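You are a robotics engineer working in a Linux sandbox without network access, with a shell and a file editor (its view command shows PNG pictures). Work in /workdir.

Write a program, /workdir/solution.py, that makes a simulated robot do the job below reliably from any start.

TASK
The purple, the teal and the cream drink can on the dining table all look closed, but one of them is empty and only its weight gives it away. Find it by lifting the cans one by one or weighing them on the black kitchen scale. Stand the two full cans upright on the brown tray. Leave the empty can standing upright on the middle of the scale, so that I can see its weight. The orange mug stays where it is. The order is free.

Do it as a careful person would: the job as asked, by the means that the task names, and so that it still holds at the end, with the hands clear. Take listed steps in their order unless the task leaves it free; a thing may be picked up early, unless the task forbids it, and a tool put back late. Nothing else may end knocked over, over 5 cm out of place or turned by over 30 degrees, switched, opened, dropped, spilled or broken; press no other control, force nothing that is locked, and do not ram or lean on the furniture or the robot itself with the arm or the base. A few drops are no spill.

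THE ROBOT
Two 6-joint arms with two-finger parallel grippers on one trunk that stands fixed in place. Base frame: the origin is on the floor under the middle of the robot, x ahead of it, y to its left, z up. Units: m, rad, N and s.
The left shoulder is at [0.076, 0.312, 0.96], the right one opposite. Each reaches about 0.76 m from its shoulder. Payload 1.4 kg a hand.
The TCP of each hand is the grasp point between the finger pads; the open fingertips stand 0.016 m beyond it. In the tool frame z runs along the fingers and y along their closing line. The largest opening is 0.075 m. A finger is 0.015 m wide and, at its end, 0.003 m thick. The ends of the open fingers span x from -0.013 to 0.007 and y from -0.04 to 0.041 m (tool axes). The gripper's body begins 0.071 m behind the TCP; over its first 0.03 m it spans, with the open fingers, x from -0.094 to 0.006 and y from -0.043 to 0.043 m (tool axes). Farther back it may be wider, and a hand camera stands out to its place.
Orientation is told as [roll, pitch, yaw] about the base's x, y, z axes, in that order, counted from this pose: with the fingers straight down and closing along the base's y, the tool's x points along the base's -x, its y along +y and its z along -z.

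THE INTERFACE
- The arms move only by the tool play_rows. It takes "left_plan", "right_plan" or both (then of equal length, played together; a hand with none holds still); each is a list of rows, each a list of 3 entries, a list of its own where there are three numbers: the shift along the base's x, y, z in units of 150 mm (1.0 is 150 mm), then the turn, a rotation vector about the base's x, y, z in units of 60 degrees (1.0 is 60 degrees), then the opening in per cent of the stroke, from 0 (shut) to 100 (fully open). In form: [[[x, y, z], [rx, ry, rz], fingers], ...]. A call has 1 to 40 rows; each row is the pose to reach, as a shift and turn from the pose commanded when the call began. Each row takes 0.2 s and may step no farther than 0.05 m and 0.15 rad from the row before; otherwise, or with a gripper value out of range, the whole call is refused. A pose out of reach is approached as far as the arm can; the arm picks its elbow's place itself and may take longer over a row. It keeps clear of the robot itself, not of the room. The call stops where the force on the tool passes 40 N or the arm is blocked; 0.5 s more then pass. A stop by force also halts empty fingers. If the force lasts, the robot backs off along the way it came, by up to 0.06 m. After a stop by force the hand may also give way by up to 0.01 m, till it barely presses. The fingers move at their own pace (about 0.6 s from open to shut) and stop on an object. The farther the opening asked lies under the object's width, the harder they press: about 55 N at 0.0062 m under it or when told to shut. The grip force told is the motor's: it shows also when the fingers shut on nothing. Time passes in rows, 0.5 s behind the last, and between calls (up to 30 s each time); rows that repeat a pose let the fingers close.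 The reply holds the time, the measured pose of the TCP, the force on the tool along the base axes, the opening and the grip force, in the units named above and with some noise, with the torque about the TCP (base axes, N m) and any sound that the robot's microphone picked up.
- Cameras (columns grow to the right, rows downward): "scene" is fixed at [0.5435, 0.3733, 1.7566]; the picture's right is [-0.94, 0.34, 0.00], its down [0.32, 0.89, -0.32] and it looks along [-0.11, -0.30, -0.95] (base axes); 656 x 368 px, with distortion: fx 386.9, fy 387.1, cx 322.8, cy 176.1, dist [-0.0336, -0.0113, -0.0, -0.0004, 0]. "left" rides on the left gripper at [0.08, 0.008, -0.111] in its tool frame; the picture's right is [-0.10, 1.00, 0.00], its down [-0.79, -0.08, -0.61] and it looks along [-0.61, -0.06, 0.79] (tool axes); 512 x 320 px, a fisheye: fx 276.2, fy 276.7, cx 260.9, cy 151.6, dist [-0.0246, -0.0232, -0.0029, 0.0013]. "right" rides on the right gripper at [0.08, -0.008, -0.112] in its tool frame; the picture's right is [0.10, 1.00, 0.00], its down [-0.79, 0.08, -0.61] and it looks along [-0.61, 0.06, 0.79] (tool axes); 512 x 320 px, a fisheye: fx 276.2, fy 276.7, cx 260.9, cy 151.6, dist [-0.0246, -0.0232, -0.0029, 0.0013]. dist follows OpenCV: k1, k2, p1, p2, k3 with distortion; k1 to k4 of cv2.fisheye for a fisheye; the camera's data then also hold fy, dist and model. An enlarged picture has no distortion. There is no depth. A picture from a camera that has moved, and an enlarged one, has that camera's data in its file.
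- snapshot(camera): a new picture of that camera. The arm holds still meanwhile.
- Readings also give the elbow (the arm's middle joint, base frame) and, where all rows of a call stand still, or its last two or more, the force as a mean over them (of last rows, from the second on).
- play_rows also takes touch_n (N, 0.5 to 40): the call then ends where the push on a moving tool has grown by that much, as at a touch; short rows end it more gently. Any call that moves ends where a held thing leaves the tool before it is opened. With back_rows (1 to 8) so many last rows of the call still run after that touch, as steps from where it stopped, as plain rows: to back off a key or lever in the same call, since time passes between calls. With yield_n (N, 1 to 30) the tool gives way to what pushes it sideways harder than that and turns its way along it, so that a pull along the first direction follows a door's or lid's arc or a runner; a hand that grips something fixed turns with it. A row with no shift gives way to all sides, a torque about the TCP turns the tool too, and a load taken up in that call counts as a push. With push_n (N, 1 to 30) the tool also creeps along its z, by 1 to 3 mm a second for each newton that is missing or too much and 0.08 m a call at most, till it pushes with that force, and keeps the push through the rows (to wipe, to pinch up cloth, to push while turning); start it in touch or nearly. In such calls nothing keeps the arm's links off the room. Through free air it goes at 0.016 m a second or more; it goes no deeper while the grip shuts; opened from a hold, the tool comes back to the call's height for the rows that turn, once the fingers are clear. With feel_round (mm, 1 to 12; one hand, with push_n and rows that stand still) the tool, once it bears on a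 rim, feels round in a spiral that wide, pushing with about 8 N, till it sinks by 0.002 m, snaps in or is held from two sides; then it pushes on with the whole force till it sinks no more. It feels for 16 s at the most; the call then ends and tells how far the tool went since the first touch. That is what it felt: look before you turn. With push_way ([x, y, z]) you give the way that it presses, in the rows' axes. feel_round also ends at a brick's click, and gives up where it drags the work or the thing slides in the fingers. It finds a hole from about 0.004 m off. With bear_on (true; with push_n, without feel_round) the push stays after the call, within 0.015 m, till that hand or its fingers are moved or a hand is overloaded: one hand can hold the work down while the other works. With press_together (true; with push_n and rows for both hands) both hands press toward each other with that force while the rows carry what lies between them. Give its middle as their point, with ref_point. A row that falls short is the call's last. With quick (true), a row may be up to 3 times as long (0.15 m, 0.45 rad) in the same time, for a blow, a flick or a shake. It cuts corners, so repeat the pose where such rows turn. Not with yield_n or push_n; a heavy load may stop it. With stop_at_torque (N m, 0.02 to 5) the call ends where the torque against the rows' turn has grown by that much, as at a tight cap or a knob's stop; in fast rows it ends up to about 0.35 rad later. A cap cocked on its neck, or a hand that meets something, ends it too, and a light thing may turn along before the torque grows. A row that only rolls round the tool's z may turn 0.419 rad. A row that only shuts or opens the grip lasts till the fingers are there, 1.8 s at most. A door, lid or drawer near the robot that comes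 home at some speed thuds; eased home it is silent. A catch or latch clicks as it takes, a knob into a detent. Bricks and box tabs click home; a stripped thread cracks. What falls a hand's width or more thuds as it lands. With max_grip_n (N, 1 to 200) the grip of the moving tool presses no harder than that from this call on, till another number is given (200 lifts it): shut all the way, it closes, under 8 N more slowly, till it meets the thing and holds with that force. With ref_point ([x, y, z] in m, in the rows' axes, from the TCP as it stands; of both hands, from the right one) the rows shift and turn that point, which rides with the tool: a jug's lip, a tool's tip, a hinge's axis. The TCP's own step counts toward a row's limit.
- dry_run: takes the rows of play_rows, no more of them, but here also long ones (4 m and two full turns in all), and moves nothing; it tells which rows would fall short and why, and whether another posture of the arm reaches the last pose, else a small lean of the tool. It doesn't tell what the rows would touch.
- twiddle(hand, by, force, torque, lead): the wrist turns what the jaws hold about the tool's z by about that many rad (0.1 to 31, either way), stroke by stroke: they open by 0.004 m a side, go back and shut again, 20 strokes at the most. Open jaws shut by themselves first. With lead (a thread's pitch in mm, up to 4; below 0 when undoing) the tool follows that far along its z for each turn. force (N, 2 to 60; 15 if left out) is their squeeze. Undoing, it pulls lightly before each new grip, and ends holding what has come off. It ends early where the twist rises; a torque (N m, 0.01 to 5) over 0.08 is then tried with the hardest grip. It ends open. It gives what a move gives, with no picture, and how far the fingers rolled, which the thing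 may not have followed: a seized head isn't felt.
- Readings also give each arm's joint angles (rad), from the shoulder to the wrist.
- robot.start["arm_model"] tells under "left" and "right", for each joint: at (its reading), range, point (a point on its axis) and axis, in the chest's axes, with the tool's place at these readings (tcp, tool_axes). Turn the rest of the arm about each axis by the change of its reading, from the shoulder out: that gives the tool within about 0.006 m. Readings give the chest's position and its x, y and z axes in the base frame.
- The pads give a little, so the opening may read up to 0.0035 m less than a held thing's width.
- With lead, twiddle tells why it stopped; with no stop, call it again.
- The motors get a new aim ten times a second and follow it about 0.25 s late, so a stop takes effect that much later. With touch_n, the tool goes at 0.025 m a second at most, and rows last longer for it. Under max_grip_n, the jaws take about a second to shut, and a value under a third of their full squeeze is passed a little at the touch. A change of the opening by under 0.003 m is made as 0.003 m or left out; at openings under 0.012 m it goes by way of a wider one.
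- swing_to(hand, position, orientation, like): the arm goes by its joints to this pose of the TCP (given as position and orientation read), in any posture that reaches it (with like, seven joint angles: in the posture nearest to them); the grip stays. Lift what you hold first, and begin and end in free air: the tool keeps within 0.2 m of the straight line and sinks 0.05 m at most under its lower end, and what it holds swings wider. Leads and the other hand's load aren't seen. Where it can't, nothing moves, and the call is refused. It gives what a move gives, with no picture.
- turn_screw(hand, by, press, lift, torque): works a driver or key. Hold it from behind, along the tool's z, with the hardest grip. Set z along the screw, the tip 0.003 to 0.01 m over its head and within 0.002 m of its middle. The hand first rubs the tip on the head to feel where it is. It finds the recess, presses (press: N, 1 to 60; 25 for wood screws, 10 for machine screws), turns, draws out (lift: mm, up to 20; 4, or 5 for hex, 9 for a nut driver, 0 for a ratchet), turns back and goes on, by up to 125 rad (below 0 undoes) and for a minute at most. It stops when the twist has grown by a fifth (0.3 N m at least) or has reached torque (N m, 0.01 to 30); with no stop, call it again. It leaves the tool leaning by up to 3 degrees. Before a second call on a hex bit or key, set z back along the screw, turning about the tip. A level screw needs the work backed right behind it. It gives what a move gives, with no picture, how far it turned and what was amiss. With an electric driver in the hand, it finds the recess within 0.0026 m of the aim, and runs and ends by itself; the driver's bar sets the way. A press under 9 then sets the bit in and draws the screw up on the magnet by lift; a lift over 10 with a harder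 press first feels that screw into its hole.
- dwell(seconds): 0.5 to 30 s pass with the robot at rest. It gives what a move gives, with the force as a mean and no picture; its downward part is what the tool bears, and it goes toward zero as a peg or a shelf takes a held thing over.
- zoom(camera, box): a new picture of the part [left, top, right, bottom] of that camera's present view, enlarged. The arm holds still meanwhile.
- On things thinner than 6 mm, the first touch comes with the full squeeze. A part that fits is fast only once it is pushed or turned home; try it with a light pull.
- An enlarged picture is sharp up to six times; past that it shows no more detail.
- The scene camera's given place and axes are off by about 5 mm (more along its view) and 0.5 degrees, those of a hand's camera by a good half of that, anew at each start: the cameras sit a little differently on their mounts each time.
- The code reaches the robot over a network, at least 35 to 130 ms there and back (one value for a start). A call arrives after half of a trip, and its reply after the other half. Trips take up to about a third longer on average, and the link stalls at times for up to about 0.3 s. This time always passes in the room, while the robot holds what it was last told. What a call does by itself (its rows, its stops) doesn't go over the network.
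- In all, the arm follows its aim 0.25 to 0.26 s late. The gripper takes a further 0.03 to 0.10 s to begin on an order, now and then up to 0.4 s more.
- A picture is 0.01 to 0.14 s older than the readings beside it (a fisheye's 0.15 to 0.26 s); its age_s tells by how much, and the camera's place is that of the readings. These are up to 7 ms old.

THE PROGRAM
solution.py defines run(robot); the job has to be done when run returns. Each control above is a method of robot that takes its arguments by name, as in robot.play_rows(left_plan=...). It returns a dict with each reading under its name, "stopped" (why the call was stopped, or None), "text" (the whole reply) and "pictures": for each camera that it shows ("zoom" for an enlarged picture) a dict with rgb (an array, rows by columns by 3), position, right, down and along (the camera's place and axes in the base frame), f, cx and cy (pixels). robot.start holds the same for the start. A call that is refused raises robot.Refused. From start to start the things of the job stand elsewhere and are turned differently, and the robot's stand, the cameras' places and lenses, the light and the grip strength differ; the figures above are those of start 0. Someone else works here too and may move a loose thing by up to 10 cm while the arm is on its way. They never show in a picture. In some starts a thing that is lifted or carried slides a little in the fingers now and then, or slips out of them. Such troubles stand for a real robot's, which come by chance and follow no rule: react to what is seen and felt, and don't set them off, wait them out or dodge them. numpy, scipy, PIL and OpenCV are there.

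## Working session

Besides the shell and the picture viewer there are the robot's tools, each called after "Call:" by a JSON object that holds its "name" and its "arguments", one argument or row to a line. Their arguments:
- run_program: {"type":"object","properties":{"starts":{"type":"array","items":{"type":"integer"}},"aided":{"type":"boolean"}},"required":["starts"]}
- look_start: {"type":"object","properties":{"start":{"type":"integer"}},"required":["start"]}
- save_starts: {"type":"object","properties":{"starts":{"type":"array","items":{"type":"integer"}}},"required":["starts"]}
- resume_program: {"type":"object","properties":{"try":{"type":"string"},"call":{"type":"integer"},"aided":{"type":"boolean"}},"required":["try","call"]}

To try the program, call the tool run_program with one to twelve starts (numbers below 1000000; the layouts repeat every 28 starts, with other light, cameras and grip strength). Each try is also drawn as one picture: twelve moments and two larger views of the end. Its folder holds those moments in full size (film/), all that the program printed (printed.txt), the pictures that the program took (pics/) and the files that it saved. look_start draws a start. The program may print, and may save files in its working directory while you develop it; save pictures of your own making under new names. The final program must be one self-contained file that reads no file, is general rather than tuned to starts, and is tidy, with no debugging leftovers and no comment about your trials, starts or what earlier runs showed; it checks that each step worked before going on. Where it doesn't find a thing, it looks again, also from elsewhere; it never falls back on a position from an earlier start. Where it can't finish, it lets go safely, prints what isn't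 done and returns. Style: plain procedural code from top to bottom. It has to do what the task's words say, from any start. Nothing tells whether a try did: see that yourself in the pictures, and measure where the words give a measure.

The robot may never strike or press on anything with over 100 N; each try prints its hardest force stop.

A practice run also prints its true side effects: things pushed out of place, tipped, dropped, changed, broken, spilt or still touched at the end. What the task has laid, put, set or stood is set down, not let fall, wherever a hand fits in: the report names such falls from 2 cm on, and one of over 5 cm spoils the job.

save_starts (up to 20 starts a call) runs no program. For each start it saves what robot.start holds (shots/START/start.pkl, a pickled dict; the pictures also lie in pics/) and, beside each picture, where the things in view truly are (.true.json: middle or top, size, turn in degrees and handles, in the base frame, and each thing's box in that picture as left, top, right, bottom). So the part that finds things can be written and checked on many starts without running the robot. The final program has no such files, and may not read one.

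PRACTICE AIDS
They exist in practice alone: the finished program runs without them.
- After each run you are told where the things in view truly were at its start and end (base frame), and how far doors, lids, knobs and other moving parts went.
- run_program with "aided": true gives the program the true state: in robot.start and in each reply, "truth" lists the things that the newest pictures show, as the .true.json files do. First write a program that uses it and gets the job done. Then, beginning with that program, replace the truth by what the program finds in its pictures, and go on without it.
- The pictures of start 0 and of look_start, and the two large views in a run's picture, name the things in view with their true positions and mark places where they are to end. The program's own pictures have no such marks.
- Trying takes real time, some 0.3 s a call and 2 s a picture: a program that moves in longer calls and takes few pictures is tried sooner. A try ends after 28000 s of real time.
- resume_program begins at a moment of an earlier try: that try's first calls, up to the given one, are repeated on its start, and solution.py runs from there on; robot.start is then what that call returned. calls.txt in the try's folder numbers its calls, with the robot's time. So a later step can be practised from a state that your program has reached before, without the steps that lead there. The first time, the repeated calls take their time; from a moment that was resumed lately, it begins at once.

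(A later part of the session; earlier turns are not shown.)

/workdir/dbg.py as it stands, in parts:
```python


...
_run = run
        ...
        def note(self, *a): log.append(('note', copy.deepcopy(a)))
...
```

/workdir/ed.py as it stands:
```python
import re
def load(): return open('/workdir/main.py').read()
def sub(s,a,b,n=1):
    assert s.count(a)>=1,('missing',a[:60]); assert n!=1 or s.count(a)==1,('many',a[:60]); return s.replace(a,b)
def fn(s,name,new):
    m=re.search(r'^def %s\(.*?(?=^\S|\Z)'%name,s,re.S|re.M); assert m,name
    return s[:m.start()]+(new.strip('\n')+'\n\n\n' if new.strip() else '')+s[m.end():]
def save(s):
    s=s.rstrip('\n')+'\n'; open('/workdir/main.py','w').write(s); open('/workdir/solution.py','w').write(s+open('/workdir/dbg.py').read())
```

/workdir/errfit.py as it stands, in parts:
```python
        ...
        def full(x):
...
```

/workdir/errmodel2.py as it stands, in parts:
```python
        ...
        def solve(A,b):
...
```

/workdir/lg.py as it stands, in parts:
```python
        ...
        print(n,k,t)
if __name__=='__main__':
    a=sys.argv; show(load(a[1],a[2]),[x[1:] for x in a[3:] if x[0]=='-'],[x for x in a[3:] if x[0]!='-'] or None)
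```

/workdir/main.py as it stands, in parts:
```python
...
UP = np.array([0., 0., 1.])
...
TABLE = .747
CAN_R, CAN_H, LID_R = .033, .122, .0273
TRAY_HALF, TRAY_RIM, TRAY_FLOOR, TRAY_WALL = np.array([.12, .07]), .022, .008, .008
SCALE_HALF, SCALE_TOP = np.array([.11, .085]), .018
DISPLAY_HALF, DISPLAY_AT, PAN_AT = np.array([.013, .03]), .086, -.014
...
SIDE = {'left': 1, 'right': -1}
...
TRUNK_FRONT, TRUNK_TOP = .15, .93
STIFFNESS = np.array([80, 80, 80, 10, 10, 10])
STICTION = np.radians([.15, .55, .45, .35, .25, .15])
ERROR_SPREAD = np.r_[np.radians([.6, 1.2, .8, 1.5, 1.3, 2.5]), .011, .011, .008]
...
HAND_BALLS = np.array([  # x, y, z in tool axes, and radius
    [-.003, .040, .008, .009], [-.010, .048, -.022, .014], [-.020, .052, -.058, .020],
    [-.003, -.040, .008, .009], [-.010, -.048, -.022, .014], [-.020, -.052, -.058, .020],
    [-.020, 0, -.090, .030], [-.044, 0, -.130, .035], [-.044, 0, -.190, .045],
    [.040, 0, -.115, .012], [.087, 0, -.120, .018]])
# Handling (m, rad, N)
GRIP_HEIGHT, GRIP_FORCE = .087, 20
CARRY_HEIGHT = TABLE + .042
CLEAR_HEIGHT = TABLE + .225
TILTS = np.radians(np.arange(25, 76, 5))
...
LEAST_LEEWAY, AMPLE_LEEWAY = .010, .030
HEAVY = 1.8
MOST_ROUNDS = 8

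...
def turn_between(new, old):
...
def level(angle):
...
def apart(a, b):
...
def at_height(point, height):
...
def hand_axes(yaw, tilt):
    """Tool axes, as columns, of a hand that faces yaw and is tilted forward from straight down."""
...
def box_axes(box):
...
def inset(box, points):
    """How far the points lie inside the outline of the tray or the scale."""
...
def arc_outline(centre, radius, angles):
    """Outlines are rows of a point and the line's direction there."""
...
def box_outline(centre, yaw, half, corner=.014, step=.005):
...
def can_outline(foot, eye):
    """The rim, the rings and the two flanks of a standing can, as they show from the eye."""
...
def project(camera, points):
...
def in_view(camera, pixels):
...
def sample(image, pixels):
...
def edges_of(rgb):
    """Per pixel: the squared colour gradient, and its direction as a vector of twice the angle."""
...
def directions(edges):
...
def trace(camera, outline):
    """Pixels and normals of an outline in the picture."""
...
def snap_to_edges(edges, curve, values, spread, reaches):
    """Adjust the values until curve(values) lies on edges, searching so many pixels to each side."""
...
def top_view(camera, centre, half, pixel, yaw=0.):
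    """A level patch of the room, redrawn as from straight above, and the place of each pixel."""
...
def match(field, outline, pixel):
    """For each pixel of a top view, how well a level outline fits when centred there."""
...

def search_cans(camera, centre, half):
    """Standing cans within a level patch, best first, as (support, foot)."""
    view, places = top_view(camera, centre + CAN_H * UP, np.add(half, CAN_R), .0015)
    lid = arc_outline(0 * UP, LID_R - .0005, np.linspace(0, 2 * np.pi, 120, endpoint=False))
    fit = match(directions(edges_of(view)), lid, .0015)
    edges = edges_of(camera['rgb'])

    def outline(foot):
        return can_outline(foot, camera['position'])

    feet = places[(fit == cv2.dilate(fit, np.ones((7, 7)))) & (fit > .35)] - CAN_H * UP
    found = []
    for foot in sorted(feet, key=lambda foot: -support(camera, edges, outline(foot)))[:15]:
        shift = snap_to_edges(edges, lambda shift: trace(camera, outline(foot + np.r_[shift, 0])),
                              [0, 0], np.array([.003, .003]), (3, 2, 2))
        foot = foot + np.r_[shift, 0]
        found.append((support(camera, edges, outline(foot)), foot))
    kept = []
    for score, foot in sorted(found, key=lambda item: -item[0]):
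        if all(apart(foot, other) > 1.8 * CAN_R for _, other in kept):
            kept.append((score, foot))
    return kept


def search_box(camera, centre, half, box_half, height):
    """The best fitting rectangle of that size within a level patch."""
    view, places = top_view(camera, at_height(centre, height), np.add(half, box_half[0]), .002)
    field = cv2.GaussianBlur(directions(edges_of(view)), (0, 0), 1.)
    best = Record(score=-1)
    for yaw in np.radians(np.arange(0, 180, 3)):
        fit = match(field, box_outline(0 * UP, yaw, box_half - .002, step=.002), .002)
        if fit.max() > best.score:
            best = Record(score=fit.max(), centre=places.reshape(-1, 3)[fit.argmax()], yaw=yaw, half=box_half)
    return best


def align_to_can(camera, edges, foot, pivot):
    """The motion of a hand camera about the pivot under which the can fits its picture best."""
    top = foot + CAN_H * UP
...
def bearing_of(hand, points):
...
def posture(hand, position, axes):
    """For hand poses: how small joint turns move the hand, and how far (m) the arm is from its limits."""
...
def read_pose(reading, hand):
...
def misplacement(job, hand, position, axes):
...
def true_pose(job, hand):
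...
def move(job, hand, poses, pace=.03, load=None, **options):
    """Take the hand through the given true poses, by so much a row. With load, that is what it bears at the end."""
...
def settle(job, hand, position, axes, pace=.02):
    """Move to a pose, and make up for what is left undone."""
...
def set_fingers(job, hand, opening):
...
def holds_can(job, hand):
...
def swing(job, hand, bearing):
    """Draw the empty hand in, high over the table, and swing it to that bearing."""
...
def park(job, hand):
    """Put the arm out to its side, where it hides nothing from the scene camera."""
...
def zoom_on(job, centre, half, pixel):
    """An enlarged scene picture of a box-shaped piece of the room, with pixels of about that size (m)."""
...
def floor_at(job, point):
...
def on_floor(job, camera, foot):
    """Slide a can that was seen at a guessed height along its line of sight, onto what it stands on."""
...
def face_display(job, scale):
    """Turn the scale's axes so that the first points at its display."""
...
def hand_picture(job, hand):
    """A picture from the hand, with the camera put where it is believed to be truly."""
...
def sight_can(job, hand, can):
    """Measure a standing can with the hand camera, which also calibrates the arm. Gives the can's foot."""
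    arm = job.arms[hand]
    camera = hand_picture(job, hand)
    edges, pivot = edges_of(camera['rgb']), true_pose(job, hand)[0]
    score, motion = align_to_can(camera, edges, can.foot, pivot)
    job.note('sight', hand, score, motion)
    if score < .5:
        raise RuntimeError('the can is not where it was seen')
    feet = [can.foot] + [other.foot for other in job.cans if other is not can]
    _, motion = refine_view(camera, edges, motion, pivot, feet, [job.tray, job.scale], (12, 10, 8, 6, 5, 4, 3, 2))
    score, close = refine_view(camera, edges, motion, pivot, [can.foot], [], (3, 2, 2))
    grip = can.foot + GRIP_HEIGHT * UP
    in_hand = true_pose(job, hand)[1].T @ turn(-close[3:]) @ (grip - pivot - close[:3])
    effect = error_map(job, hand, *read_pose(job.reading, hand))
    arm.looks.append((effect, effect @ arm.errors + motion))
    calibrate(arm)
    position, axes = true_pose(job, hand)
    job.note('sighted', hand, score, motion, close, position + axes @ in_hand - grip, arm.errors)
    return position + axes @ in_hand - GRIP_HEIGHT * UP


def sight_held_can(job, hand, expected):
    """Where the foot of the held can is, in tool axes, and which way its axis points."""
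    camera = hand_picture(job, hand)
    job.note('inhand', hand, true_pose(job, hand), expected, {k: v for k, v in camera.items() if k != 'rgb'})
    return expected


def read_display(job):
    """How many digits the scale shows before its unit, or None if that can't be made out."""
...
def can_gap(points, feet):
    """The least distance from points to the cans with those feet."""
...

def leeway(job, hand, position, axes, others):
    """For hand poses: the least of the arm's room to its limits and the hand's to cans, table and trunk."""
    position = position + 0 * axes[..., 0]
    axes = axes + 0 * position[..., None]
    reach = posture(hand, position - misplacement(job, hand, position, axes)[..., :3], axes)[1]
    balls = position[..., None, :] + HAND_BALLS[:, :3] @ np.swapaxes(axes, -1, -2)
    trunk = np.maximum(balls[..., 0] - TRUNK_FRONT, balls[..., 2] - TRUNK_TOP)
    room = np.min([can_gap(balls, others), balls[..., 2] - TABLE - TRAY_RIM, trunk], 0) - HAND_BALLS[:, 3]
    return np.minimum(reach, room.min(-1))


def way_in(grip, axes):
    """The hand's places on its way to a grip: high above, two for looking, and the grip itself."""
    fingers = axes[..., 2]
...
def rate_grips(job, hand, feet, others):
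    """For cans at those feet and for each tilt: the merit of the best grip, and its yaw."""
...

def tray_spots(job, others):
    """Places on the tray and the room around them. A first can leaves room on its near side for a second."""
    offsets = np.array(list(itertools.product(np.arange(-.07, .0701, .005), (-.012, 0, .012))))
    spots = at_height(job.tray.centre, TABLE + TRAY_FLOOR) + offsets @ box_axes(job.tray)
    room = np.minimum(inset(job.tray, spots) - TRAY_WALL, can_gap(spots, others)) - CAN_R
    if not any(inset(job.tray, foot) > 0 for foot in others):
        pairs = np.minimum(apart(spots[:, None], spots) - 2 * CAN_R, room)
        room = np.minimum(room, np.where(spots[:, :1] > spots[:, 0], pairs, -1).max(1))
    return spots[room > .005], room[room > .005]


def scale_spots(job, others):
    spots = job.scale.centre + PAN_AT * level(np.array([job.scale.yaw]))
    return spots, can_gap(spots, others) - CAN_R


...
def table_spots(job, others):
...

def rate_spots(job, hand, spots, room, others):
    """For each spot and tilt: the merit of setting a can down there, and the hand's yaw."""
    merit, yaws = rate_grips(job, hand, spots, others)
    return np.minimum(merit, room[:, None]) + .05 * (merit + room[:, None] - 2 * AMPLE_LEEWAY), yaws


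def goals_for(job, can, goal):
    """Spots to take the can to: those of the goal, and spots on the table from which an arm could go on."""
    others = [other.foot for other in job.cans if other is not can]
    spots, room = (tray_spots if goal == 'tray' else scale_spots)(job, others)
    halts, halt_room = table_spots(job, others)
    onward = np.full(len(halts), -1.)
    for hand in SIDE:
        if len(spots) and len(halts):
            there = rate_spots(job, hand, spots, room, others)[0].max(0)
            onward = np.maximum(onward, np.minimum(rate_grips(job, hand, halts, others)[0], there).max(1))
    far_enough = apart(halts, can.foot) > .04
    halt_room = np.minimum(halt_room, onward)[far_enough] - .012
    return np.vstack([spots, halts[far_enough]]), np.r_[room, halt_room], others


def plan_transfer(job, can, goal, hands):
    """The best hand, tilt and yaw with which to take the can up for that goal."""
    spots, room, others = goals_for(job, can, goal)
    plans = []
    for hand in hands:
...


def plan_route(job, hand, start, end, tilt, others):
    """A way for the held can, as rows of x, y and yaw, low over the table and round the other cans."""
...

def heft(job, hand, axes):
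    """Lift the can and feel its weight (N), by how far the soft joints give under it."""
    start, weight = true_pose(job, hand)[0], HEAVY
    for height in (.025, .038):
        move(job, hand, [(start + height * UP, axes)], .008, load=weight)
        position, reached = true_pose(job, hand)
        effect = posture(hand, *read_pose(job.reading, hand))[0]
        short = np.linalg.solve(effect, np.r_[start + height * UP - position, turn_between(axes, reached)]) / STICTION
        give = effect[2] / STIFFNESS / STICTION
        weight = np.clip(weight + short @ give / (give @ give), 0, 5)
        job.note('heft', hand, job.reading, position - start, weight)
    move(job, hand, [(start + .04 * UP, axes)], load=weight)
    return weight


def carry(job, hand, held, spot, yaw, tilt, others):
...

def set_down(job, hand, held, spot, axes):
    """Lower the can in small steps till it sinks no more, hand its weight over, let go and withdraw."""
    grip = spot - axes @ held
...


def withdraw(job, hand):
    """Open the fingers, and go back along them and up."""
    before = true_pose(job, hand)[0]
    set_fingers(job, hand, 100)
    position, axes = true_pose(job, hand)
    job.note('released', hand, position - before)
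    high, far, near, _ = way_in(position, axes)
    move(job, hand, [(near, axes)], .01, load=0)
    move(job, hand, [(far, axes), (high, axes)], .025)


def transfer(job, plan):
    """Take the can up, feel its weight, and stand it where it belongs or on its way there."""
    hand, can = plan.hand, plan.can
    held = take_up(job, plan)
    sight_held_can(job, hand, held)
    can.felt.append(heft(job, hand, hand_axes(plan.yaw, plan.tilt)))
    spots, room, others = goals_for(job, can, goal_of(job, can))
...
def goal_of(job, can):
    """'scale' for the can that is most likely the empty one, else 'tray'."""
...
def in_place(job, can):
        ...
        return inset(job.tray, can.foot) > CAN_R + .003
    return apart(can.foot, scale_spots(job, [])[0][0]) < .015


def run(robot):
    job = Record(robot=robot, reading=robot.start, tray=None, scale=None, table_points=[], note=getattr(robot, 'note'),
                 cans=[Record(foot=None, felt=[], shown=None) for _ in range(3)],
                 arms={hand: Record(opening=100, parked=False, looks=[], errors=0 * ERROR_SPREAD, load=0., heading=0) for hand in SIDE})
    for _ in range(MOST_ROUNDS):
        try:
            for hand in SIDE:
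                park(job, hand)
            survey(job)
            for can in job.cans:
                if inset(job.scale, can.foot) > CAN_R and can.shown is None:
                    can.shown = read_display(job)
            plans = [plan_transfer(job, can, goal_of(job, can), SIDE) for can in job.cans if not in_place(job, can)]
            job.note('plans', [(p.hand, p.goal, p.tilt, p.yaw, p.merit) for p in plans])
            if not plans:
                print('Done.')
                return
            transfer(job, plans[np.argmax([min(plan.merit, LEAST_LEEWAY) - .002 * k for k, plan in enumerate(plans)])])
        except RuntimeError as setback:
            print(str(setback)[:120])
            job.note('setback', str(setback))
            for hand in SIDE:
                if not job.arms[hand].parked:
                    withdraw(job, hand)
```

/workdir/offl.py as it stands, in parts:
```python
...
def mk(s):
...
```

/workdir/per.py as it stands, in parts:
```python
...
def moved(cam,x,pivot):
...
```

```bash
cd /workdir && python - <<'E'
from ed import *
s=load()
s=sub(s,"GRIP_HEIGHT, GRIP_FORCE = .087, 20","GRIP_HEIGHT, GRIP_FORCE = .09, 20")
s=sub(s,"CLEAR_HEIGHT = TABLE + .225","CLEAR_HEIGHT = TABLE + .24\nWORK_MIDDLE, WORK_HALF = np.array([.56, .02, TABLE]), np.array([.34, .38])")
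s=sub(s,"MOST_ROUNDS = 8","MOST_ROUNDS = 10")
s=fn(s,'search_cans','''
def search_cans(camera, centre, half):
    """Standing cans within a level patch, best first, as (support, foot)."""
    view, places = top_view(camera, centre + CAN_H * UP, np.add(half, CAN_R), .0015)
    lid = arc_outline(0 * UP, LID_R - .0005, np.linspace(0, 2 * np.pi, 120, endpoint=False))
    fit = match(directions(edges_of(view)), lid, .0015)
    edges = edges_of(camera['rgb'])
    peaks = (fit == cv2.dilate(fit, np.ones((5, 5)))) & (fit > .3) & (np.abs(places - centre)[..., :2] < half).all(-1)

    def outline(foot):
        return can_outline(foot, camera['position'])

    def refined(foot):
        shift = snap_to_edges(edges, lambda shift: trace(camera, outline(foot + np.r_[shift, 0])),
                              [0, 0], np.array([.003, .003]), (3, 2, 2))
        return foot + np.r_[shift, 0]

    def best_apart(feet, distance):
        kept = []
        for score, foot in sorted(((support(camera, edges, outline(foot)), foot) for foot in feet), key=lambda item: -item[0]):
            if all(apart(foot, other) > distance for _, other in kept):
                kept.append((score, foot))
        return kept

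    return best_apart([refined(foot) for _, foot in best_apart(places[peaks] - CAN_H * UP, .003)[:30]], 1.8 * CAN_R)
''')
s=fn(s,'search_box','''
def search_box(camera, centre, half, box_half, height):
    """The rectangle of that size, plain inside, that fits best within a level patch."""
    view, places = top_view(camera, at_height(centre, height), np.add(half, box_half[0]), .002)
    field = directions(edges_of(view))
    clutter = np.maximum(cv2.blur(np.linalg.norm(field, axis=-1), (60, 60)) - .5, 0)
    field = cv2.GaussianBlur(field, (0, 0), 1.)
    best = Record(score=-1)
    for yaw in np.radians(np.arange(0, 180, 3)):
        fit = match(field, box_outline(0 * UP, yaw, box_half - .002, step=.002), .002) - 2 * clutter
        if fit.max() > best.score:
            best = Record(score=fit.max(), centre=places.reshape(-1, 3)[fit.argmax()], yaw=yaw, half=box_half)
    return best
''')
s=fn(s,'survey','''
def find_scale_and_tray(job, camera):
    """Note where the picture shows the scale and the tray. Tells whether one was found at a new place."""
    scale = search_box(camera, WORK_MIDDLE, WORK_HALF, SCALE_HALF, TABLE + SCALE_TOP)
    tray = search_box(camera, WORK_MIDDLE, WORK_HALF, TRAY_HALF, TABLE + TRAY_RIM)
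    job.note('boxes', scale, tray)
    edges = edges_of(camera['rgb'])

    def is_new(box, old, other):
        if box.score < .5 or (other is not None and apart(box.centre, other.centre) < .14):
            return False
        return old is None or (.008 < apart(box.centre, old.centre) < .15 and
                               support(camera, edges, box_outline(old.centre, old.yaw, old.half - .002)) < box.score - .1)

    new_scale = is_new(scale, job.scale, job.tray)
    if new_scale:
        face_display(job, scale)
        job.scale = scale
    new_tray = is_new(tray, job.tray, job.scale)
    if new_tray:
        job.tray = tray
    return new_scale or new_tray


def check_can(job, foot):
    """The foot of a can that stands about there, from a close scene picture; None if there is none."""
    found = search_cans(zoom_on(job, foot + CAN_H / 2 * UP, [.07, .07, .06], .0013), foot, (.015, .015))
    job.note('can', 0, found[0][0] if found else 0, foot)
    return found[0][1] if found and found[0][0] > .6 else None


def find_cans(job, camera, feet, least=.35):
    """Add to the list of feet the further standing cans that the picture shows."""
    for score, foot in search_cans(camera, WORK_MIDDLE, WORK_HALF)[:6]:
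        foot = on_floor(job, camera, foot)
        if len(feet) < len(job.cans) and score > least and all(apart(foot, other) > 1.6 * CAN_R for other in feet):
            foot = check_can(job, foot)
            if foot is not None:
                feet.append(foot)


def scene_views(job):
    """The whole scene picture, and then, for looking again, closer ones of the parts of the table."""
    yield job.robot.snapshot(camera='scene')['pictures']['scene']
    for signs in itertools.product((-1, 1), repeat=2):
        yield zoom_on(job, WORK_MIDDLE + np.r_[.4 * WORK_HALF * signs, .06], np.r_[.6 * WORK_HALF, .06], .0013)


def survey(job):
    """With the arms parked, find the scale, the tray and all three cans."""
    feet = []
    for camera in scene_views(job):
        if job.tray is None or job.scale is None or not feet:
            find_scale_and_tray(job, camera)
        if job.tray is not None and job.scale is not None:
            find_cans(job, camera, feet)
        if len(feet) == len(job.cans):
            break
    else:
        raise RuntimeError(f'only {len(feet)} standing cans were found beside the scale and the tray')
    if job.cans[0].foot is None:
        feet.sort(key=lambda foot: -foot[1])
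    else:
        known = np.array([can.foot for can in job.cans])
        feet = min(itertools.permutations(feet), key=lambda order: np.sqrt(apart(order, known)).sum())
    for can, foot in zip(job.cans, feet):
        can.doubted = can.doubted and apart(foot, can.foot) < .01
        can.foot = foot
    job.table_points += list(feet) + [box.centre + (box.half - .03) * signs @ box_axes(box)
                                      for box in (job.tray, job.scale) for signs in itertools.product((-1, 1), repeat=2)]


def glance(job, carried):
    """While a can is carried: whether the scale, the tray or another can is seen to have been moved."""
    camera = job.robot.snapshot(camera='scene')['pictures']['scene']
    changed = find_scale_and_tray(job, camera)
    edges = edges_of(camera['rgb'])
    for can in job.cans:
        if can is not carried and support(camera, edges, can_outline(can.foot, camera['position'])) < .4:
            feet = [other.foot for other in job.cans if other is not can]
            find_cans(job, camera, feet, least=.55)
            if len(feet) == len(job.cans) and .01 < apart(feet[-1], can.foot) < .12:
                can.foot, changed = feet[-1], True
    return changed
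''')
s=sub(s,"""    if score < .5:
        raise RuntimeError('the can is not where it was seen')
""","""    unexpected = np.linalg.norm(motion[:3]) > .015 and not can.doubted
    if score < .5 or (unexpected and check_can(job, can.foot) is None):
        can.doubted = True
        raise RuntimeError('the can is not where it was seen')
""")
s=fn(s,'sight_held_can','''
def label_views(job, hand, grip, slides):
    """The contrast on the near side of the held can, unrolled, if it has slid down by each of these lengths."""
    camera = hand_picture(job, hand)
    position, axes = true_pose(job, hand)
    foot, up = position + axes @ grip.foot, axes @ grip.up
    side = np.cross(up, camera['position'] - foot)
    side /= np.linalg.norm(side)
    angle, height = np.linspace(-.8, .8, 45)[:, None], np.arange(.02, CAN_H, .001)[:, None, None]
    radius = CAN_R - .42 * np.maximum(height - .105, 0)
    surface = foot + height * up + radius * (np.cos(angle) * np.cross(side, up) + np.sin(angle) * side)
    pixels = project(camera, surface - np.reshape(slides, (-1, 1, 1, 1)) * up)
    shade = sample(cv2.GaussianBlur(np.sqrt(camera['rgb'].max(-1), dtype=np.float32), (0, 0), 1.2), pixels)
    shade[~in_view(camera, pixels)] = np.nan
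    views = np.nan_to_num(np.tanh(2 * np.stack(np.gradient(shade, axis=(1, 2)), -1))).reshape(len(slides), -1)
    return views / np.maximum(np.linalg.norm(views, axis=1, keepdims=True), 1e-6)


def follow_slide(job, hand, grip):
    """Measure how far the can has slid in the fingers since the last look, and allow for it."""
    slides = np.arange(-.003, .025, .001)
    views = label_views(job, hand, grip, slides)
    likeness = views @ grip.label
    job.note('slide', slides[likeness.argmax()], likeness.max())
    if likeness.max() > .3:
        grip.foot = grip.foot - slides[likeness.argmax()] * grip.up
        grip.label = views[likeness.argmax()]
''')
s=fn(s,'leeway','''
def leeway(job, hand, position, axes, others):
    """For hand poses: the least of the arm's room to its limits and the hand's to cans, table and trunk."""
    position = position + 0 * axes[..., 0]
    axes = axes + 0 * position[..., None]
    error = misplacement(job, hand, position, axes)
    reach = posture(hand, position - error[..., :3], axes - np.cross(error[..., 3:, None], axes, axis=-2))[1]
    balls = position[..., None, :] + HAND_BALLS[:, :3] @ np.swapaxes(axes, -1, -2)
    floor = TABLE + TRAY_RIM * (np.maximum(inset(job.tray, balls), inset(job.scale, balls)) > -.03)
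    trunk = np.maximum(balls[..., 0] - TRUNK_FRONT, balls[..., 2] - TRUNK_TOP)
    room = np.min([can_gap(balls, others), balls[..., 2] - floor, trunk], 0) - HAND_BALLS[:, 3]
    return np.minimum(reach, room.min(-1)) - .004
''')
s=fn(s,'tray_spots','''
def tray_spots(job, others):
    """Places on the tray and the room around them. A first can leaves room on its near side for a second."""
    offsets = np.array(list(itertools.product(np.arange(-.075, .0751, .005), (-.02, -.01, 0, .01, .02))))
    spots = at_height(job.tray.centre, TABLE + TRAY_FLOOR) + offsets @ box_axes(job.tray)
    room = np.minimum(inset(job.tray, spots) - TRAY_WALL, can_gap(spots, others)) - CAN_R
    if not any(inset(job.tray, foot) > 0 for foot in others):
        pairs = np.minimum(apart(spots[:, None], spots) - 2 * CAN_R, room)
        room = np.minimum(room, np.where(spots[:, :1] > spots[:, 0], pairs, -1).max(1))
    return spots[room > .002], room[room > .002]
''')
s=fn(s,'scale_spots','''
def scale_middle(job):
    return job.scale.centre + PAN_AT * level(job.scale.yaw)


def scale_spots(job, others):
    """The middle of the scale, as long as no other can stands on it."""
    count = int(all(inset(job.scale, foot) < 0 for foot in others))
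    return np.tile(scale_middle(job), (count, 1)), np.full(count, AMPLE_LEEWAY)
''')
s=fn(s,'rate_spots','''
def weakest(a, b):
    """The lesser of two merits, with the other one to settle a tie."""
    return np.minimum(a, b) + .05 * np.minimum(np.maximum(a, b), AMPLE_LEEWAY)
''')
s=fn(s,'goals_for','')
s=fn(s,'plan_transfer','''
def plan_to_spots(job, can, spots, room, hands, tilt):
    """The best way to stand the can on one of the spots. A tilt is given when the can is already held."""
    others = [other.foot for other in job.cans if other is not can]
    plans = [Record(merit=-1)]
    for hand in hands if len(spots) else ():
        here, yaws = rate_grips(job, hand, [can.foot], others)
        if tilt is not None:
            here = np.where(TILTS == tilt, AMPLE_LEEWAY, -1)
        there, end_yaws = rate_grips(job, hand, spots, others)
        merit = weakest(here, weakest(there, room[:, None]))
        k, j = np.unravel_index(merit.argmax(), merit.shape)
        plans.append(Record(can=can, others=others, hand=hand, tilt=TILTS[j], yaw=yaws[0, j],
                            spot=spots[k], end_yaw=end_yaws[k, j], merit=merit[k, j]))
    return max(plans, key=lambda plan: plan.merit)


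def plan_move(job, can, hands=tuple(SIDE), tilt=None):
    """The best move for a can: to its goal, else to a place on the table from which it can go on later."""
    others = [other.foot for other in job.cans if other is not can]
    spots, room = (tray_spots if goal_of(job, can) == 'tray' else scale_spots)(job, others)
    plan = plan_to_spots(job, can, spots, room, hands, tilt)
    if plan.merit > LEAST_LEEWAY:
        return plan
    halts, halt_room = table_spots(job, others)
    must_leave = tilt is not None or floor_at(job, can.foot) > TABLE
    onward = np.full(len(halts), 0. if must_leave else -1.)
    for hand in SIDE if len(spots) and len(halts) else ():
        there = np.minimum(rate_grips(job, hand, spots, others)[0], room[:, None]).max(0)
        onward = np.maximum(onward, np.minimum(rate_grips(job, hand, halts, others)[0], there).max(1))
    detour = plan_to_spots(job, can, halts, np.minimum(halt_room, onward) - .01 * apart(halts, can.foot), hands, tilt)
    if plan.merit > max(detour.merit - LEAST_LEEWAY, 0) or (detour.merit < 0 and not must_leave):
        return plan
    return detour
''')
s=fn(s,'take_up','''
def approach(job, plan):
    """Bring the open hand to where its camera gets a first look at the can."""
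    axes = hand_axes(plan.yaw, plan.tilt)
    high, far, _, _ = way_in(plan.can.foot + GRIP_HEIGHT * UP, axes)
    job.arms[plan.hand].parked = False
    swing(job, plan.hand, bearing_of(plan.hand, high))
    move(job, plan.hand, [(high, axes)])
    move(job, plan.hand, [(far, axes)], .005, touch_n=GUARD_FORCE)


def take_up(job, plan):
    """Come up to the can under the hand camera's eye, and grip it."""
    hand, can = plan.hand, plan.can
    approach(job, plan)
    foot = sight_can(job, hand, can)
    first, plan = plan, plan_move(job, can, [hand])
    job.note('replan', plan.merit, getattr(plan, 'tilt', 0), getattr(plan, 'yaw', 0))
    if plan.merit < 0:
        raise RuntimeError(f'the {hand} arm has too little room for this can')
    if abs(plan.tilt - first.tilt) > .1 or abs(plan.yaw - first.yaw) > .2:
        withdraw(job, hand)
        approach(job, plan)
        foot = sight_can(job, hand, can)
    axes = hand_axes(plan.yaw, plan.tilt)
    settle(job, hand, way_in(foot + GRIP_HEIGHT * UP, axes)[2], axes)
    foot = sight_can(job, hand, can)
    for back in (.035, 0):
        move(job, hand, [(foot + GRIP_HEIGHT * UP - back * axes[:, 2], axes)], .005, touch_n=GUARD_FORCE)
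    job.note('at grip', hand, true_pose(job, hand)[0] - foot - GRIP_HEIGHT * UP)
    set_fingers(job, hand, 0)
    if not holds_can(job, hand):
        raise RuntimeError('the fingers shut on nothing')
    position, reached = true_pose(job, hand)
    grip = Record(can=can, tilt=plan.tilt, foot=reached.T @ (foot - position), up=reached.T @ UP)
    grip.label = label_views(job, hand, grip, [0])[0]
    job.arms[hand].grip = grip
    can.felt.append(heft(job, hand, axes))
''')
s=fn(s,'heft','''
def heft(job, hand, axes):
    """Lift the can and feel its weight (N), by how far the soft joints give under it."""
    arm, start = job.arms[hand], true_pose(job, hand)[0]
    for height, load in ((.022, HEAVY), (.036, None)):
        move(job, hand, [(start + height * UP, axes)], .006, load)
        position, reached = true_pose(job, hand)
        effect = posture(hand, *read_pose(job.reading, hand))[0]
        short = np.linalg.solve(effect, np.r_[start + height * UP - position, turn_between(axes, reached)])
        give = effect[2] / STIFFNESS / STICTION
        arm.load += short / STICTION @ give / (give @ give)
        job.note('heft', hand, job.reading, position - start, arm.load)
    weight, arm.load = arm.load, np.clip(arm.load, 0, 4.5)
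    return weight
''')
s=fn(s,'carry','''
def carry(job, plan):
    """Carry the can to above its spot, minding that it stays in the fingers."""
    hand, grip = plan.hand, job.arms[plan.hand].grip
    position, axes = true_pose(job, hand)
    start = np.r_[(position + axes @ grip.foot)[:2], np.arctan2(-axes[0, 1], axes[1, 1])]
    route, room = plan_route(job, hand, start, np.r_[plan.spot[:2], plan.end_yaw], plan.tilt, plan.others)
    job.note('route', route, room)
    height = CARRY_HEIGHT if room > .003 else TABLE + CAN_H + .07
    for k, stretch in enumerate((route[:1], route[1:6], route[6:11], route[11:])):
        if k > 0:
            follow_slide(job, hand, grip)
        frames = hand_axes(stretch[:, 2], plan.tilt)
        move(job, hand, [(at_height(place, height) - axes @ grip.foot, axes) for place, axes in zip(stretch, frames)], .015)
        grip.can.foot = at_height(stretch[-1], TABLE)
        job.note('carried', hand, true_pose(job, hand)[0] + true_pose(job, hand)[1] @ grip.foot - at_height(stretch[-1], height))
        if not holds_can(job, hand):
            raise RuntimeError('the can slipped out of the fingers')
''')
s=fn(s,'set_down','''
def set_down(job, hand, spot, axes):
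    """Lower the can in small steps till it sinks no more, hand its weight over, and let go."""
    grip = job.arms[hand].grip
    follow_slide(job, hand, grip)
    place = spot - axes @ grip.foot
    move(job, hand, [(place + .022 * UP, axes)], .01)
    settle(job, hand, place + .012 * UP, axes, .004)
    heights = [true_pose(job, hand)[0][2]]
    while heights[-1] > place[2] - .03 and (len(heights) < 3 or heights[-3] - heights[-1] > .002):
        move(job, hand, [(at_height(place, heights[-1] - .004), axes)], .003)
        heights.append(true_pose(job, hand)[0][2])
    job.note('touch', hand, (np.array(heights) - place[2]) * 1e3, true_pose(job, hand)[0] - place)
    move(job, hand, [true_pose(job, hand)], load=0)
    grip.can.foot = spot
    withdraw(job, hand)
''')
s=fn(s,'withdraw','''
def withdraw(job, hand):
    """Open the fingers and rise clear of the cans, drawing back as far as leaves the most room."""
    arm = job.arms[hand]
    if arm.opening < 100:
        before = true_pose(job, hand)[0]
        set_fingers(job, hand, 100)
        job.note('released', hand, true_pose(job, hand)[0] - before)
    position, axes = true_pose(job, hand)
    back = np.cross(UP, axes[:, 1]) * np.array([.04, .02, .06, 0, .08, .1])[:, None]
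    ends = at_height(position, max(CLEAR_HEIGHT, position[2])) + back
    others = [can.foot for can in job.cans if apart(can.foot, position) > CAN_R]
    room = leeway(job, hand, np.linspace(position, ends, 7)[1:], axes, others).min(0)
    end = ends[np.minimum(room, LEAST_LEEWAY).argmax()]
    move(job, hand, [(position + .4 * (end - position), axes)], .005, load=0, touch_n=GUARD_FORCE)
    move(job, hand, [(end, axes)], .015)
''')
s=fn(s,'transfer','''
def deliver(job, hand):
    """Stand the held can where it belongs, or else on the table, planning anew if something is moved meanwhile."""
    grip = job.arms[hand].grip
    glance(job, grip.can)
    for _ in range(3):
        plan = plan_move(job, grip.can, [hand], grip.tilt)
        job.note('spot', plan.spot, plan.merit, grip.can.felt)
        carry(job, plan)
        if not glance(job, grip.can):
            break
    set_down(job, hand, plan.spot, hand_axes(plan.end_yaw, plan.tilt))


def recover(job, hand):
    """After a setback: put down what the hand still holds, and get it clear."""
    if holds_can(job, hand):
        deliver(job, hand)
    else:
        withdraw(job, hand)
''')
s=sub(s,"scale_spots(job, [])[0][0]","scale_middle(job)")
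s=sub(s,"HEAVY = 1.8","HEAVY, GUARD_FORCE = 1.8, 15")
s=fn(s,'run','''
def run(robot):
    job = Record(robot=robot, reading=robot.start, tray=None, scale=None, table_points=[], note=getattr(robot, 'note'),
                 cans=[Record(foot=None, felt=[], shown=None, doubted=False) for _ in range(3)],
                 arms={hand: Record(opening=100, parked=False, grip=None, looks=[], errors=0 * ERROR_SPREAD,
                                    load=0., heading=0) for hand in SIDE})
    for _ in range(MOST_ROUNDS):
        try:
            for hand in SIDE:
                if not job.arms[hand].parked and job.tray is not None and job.arms[hand].troubled:
                    recover(job, hand)
                job.arms[hand].troubled = False
                park(job, hand)
            survey(job)
            on_scale = [can for can in job.cans if inset(job.scale, can.foot) > 0]
            if len(on_scale) == 1 and inset(job.scale, on_scale[0].foot) > CAN_R:
                on_scale[0].shown = read_display(job)
            plans = [plan_move(job, can) for can in job.cans if not in_place(job, can)]
            job.note('plans', [(p.hand, str(p.spot[2]), p.tilt, p.yaw, p.merit) for p in plans if p.merit > -1])
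            if not plans:
                print('Done.')
                return
            plan = plans[np.argmax([min(plan.merit, LEAST_LEEWAY) - .001 * k for k, plan in enumerate(plans)])]
            if plan.merit < 0:
                raise RuntimeError('no arm has room for the next move')
            take_up(job, plan)
            deliver(job, plan.hand)
        except RuntimeError as setback:
            print(str(setback)[:100])
            job.note('setback', str(setback))
            for arm in job.arms.values():
                arm.troubled = True
''')
save(s)
s=open('offl.py').read()
s=s[:s.index("if __name__")].replace("shown=None)","shown=None,doubted=False)")+'''if __name__=='__main__':
  E=int(sys.argv[1]); rng=np.random.default_rng(int(sys.argv[2]))
  for s in [int(x) for x in sys.argv[3:]] or range(28):
    job=mk(s); o=f'{s:2}'; t=time.time()
    if int(sys.argv[2]):
        for a in job.arms.values(): a.errors=ERROR_SPREAD*rng.normal(size=9)*np.r_[[1]*6,[.6]*3]
    for _ in range(9):
        plans=[plan_move(job,c) for c in job.cans if not in_place(job,c)]
        if not plans: break
        p=plans[np.argmax([min(plan.merit, LEAST_LEEWAY) - .001 * k for k, plan in enumerate(plans)])]
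        if p.merit<0: o+=' STUCK'; break
        can=p.can; i=[c is can for c in job.cans].index(True)
        can.felt.append(0.1 if i==E else 3.4)
        q=plan_move(job,can,[p.hand],p.tilt)
        route,rm=plan_route(job,p.hand,np.r_[can.foot[:2],p.yaw],np.r_[q.spot[:2],q.end_yaw],p.tilt,q.others)
        o+=' | %d%s>%s t%2.0f m%2.0f/%2.0f r%2.0f'%(i,p.hand[0],{.747:'-',.755:'T',.765:'S'}[round(q.spot[2],3)],np.degrees(p.tilt),p.merit*1e3,q.merit*1e3,rm*1e3)
        can.foot=q.spot
    print(o,'%.0fs'%(time.time()-t))
'''
open('offl.py','w').write(s)
E
cat > bt.py <<'E'
from lg import *
from main import *
for run,S in((7,(1,3,4,5,6,7,8,9)),):
  for s in S:
    L=load(run,s); o=f'{s}'
    P=[e[2] for e in L if e[0]=='snapshot' and e[1]['camera']=='scene']
    for r in (P[0],P[-1]):
        c=r['pictures']['scene']
        for name,h,z in(('kitchen scale pan',SCALE_HALF,.765),('amenity tray',TRAY_HALF,.769)):
            b=search_box(c,WORK_MIDDLE,WORK_HALF,h,z); t=[x for x in r['truth'] if x['name']==name][0]
            o+=' %.2f(%2.0f)'%(b.score,1e3*apart(b.centre,t.get('centre') or np.add(t['top'],[0,.018,0])))
        o+=' cans '+' '.join('%.2f%s'%(sc,'*' if any(x['name'].endswith(' can') and apart(x['centre'],f)<.03 for x in r['truth']) else ' ') for sc,f in search_cans(c,WORK_MIDDLE,WORK_HALF)[:4])+' |'
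    print(o)
E
(python bt.py &  python offl.py 1 5 7 9 14 1 10 27 4; wait)
```

```text
 7 | 0l>T t75 m15/16 r32 | 1r>S t45 m31/32 r22 | 2l>T t65 m17/17 r41 2s
 9 | 0l>T t60 m13/14 r35 | 1r>S t40 m31/32 r27 | 2l>T t60 m15/15 r41 4s
14 | 0l>T t65 m16/16 r41 | 1r>S t40 m31/32 r27 | 2l>T t50 m17/17 r40 4s
 1 | 0l>T t65 m27/27 r36 | 1r>S t40 m29/32 r38 | 2l>T t45 m27/27 r43 3s
10 | 0l>T t60 m19/22 r40 | 1r>S t45 m31/32 r34 | 2l>T t45 m22/22 r41 3s
27 | 0l>T t55 m20/23 r34 | 1r>S t45 m31/32 r41 | 2l>T t45 m27/27 r41 3s
 4 | 0l>T t50 m25/28 r41 | 1l>S t50 m31/32 r43 | 2l>T t35 m31/32 r45 3s
1 0.87( 5) 0.85( 5) cans 0.79* 0.72* 0.70* 0.58  | 0.78( 5) 0.62(479) cans 0.75* 0.74* 0.72* 0.58  |
3 0.90( 5) 0.85( 4) cans 0.78* 0.74* 0.68* 0.51  | 0.90( 5) 0.73( 4) cans 0.80* 0.73* 0.51  0.51  |
4 0.89( 9) 0.76( 5) cans 0.74* 0.73* 0.58* 0.53  | 0.89( 9) 0.56(254) cans 0.78* 0.75* 0.66* 0.52  |
5 0.80( 8) 0.91( 6) cans 0.78* 0.75* 0.60  0.56* | 0.74( 8) 0.64( 6) cans 0.80* 0.76* 0.60  0.58* |
6 0.81(12) 0.86(12) cans 0.79* 0.75* 0.71* 0.63  | 0.81(13) 0.63(303) cans 0.80* 0.73* 0.68* 0.63  |
7 0.90(10) 0.81(14) cans 0.75* 0.70* 0.69* 0.60  | 0.90(10) 0.60(280) cans 0.79* 0.71* 0.65* 0.60  |
8 0.92( 2) 0.82( 5) cans 0.74* 0.70* 0.68* 0.57  | 0.89( 2) 0.53( 5) cans 0.82* 0.79* 0.76* 0.58  |
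9 0.92( 6) 0.77( 9) cans 0.81* 0.77* 0.62* 0.45  | 0.93( 6) 0.56( 9) cans 0.80* 0.78* 0.75* 0.46  |
```

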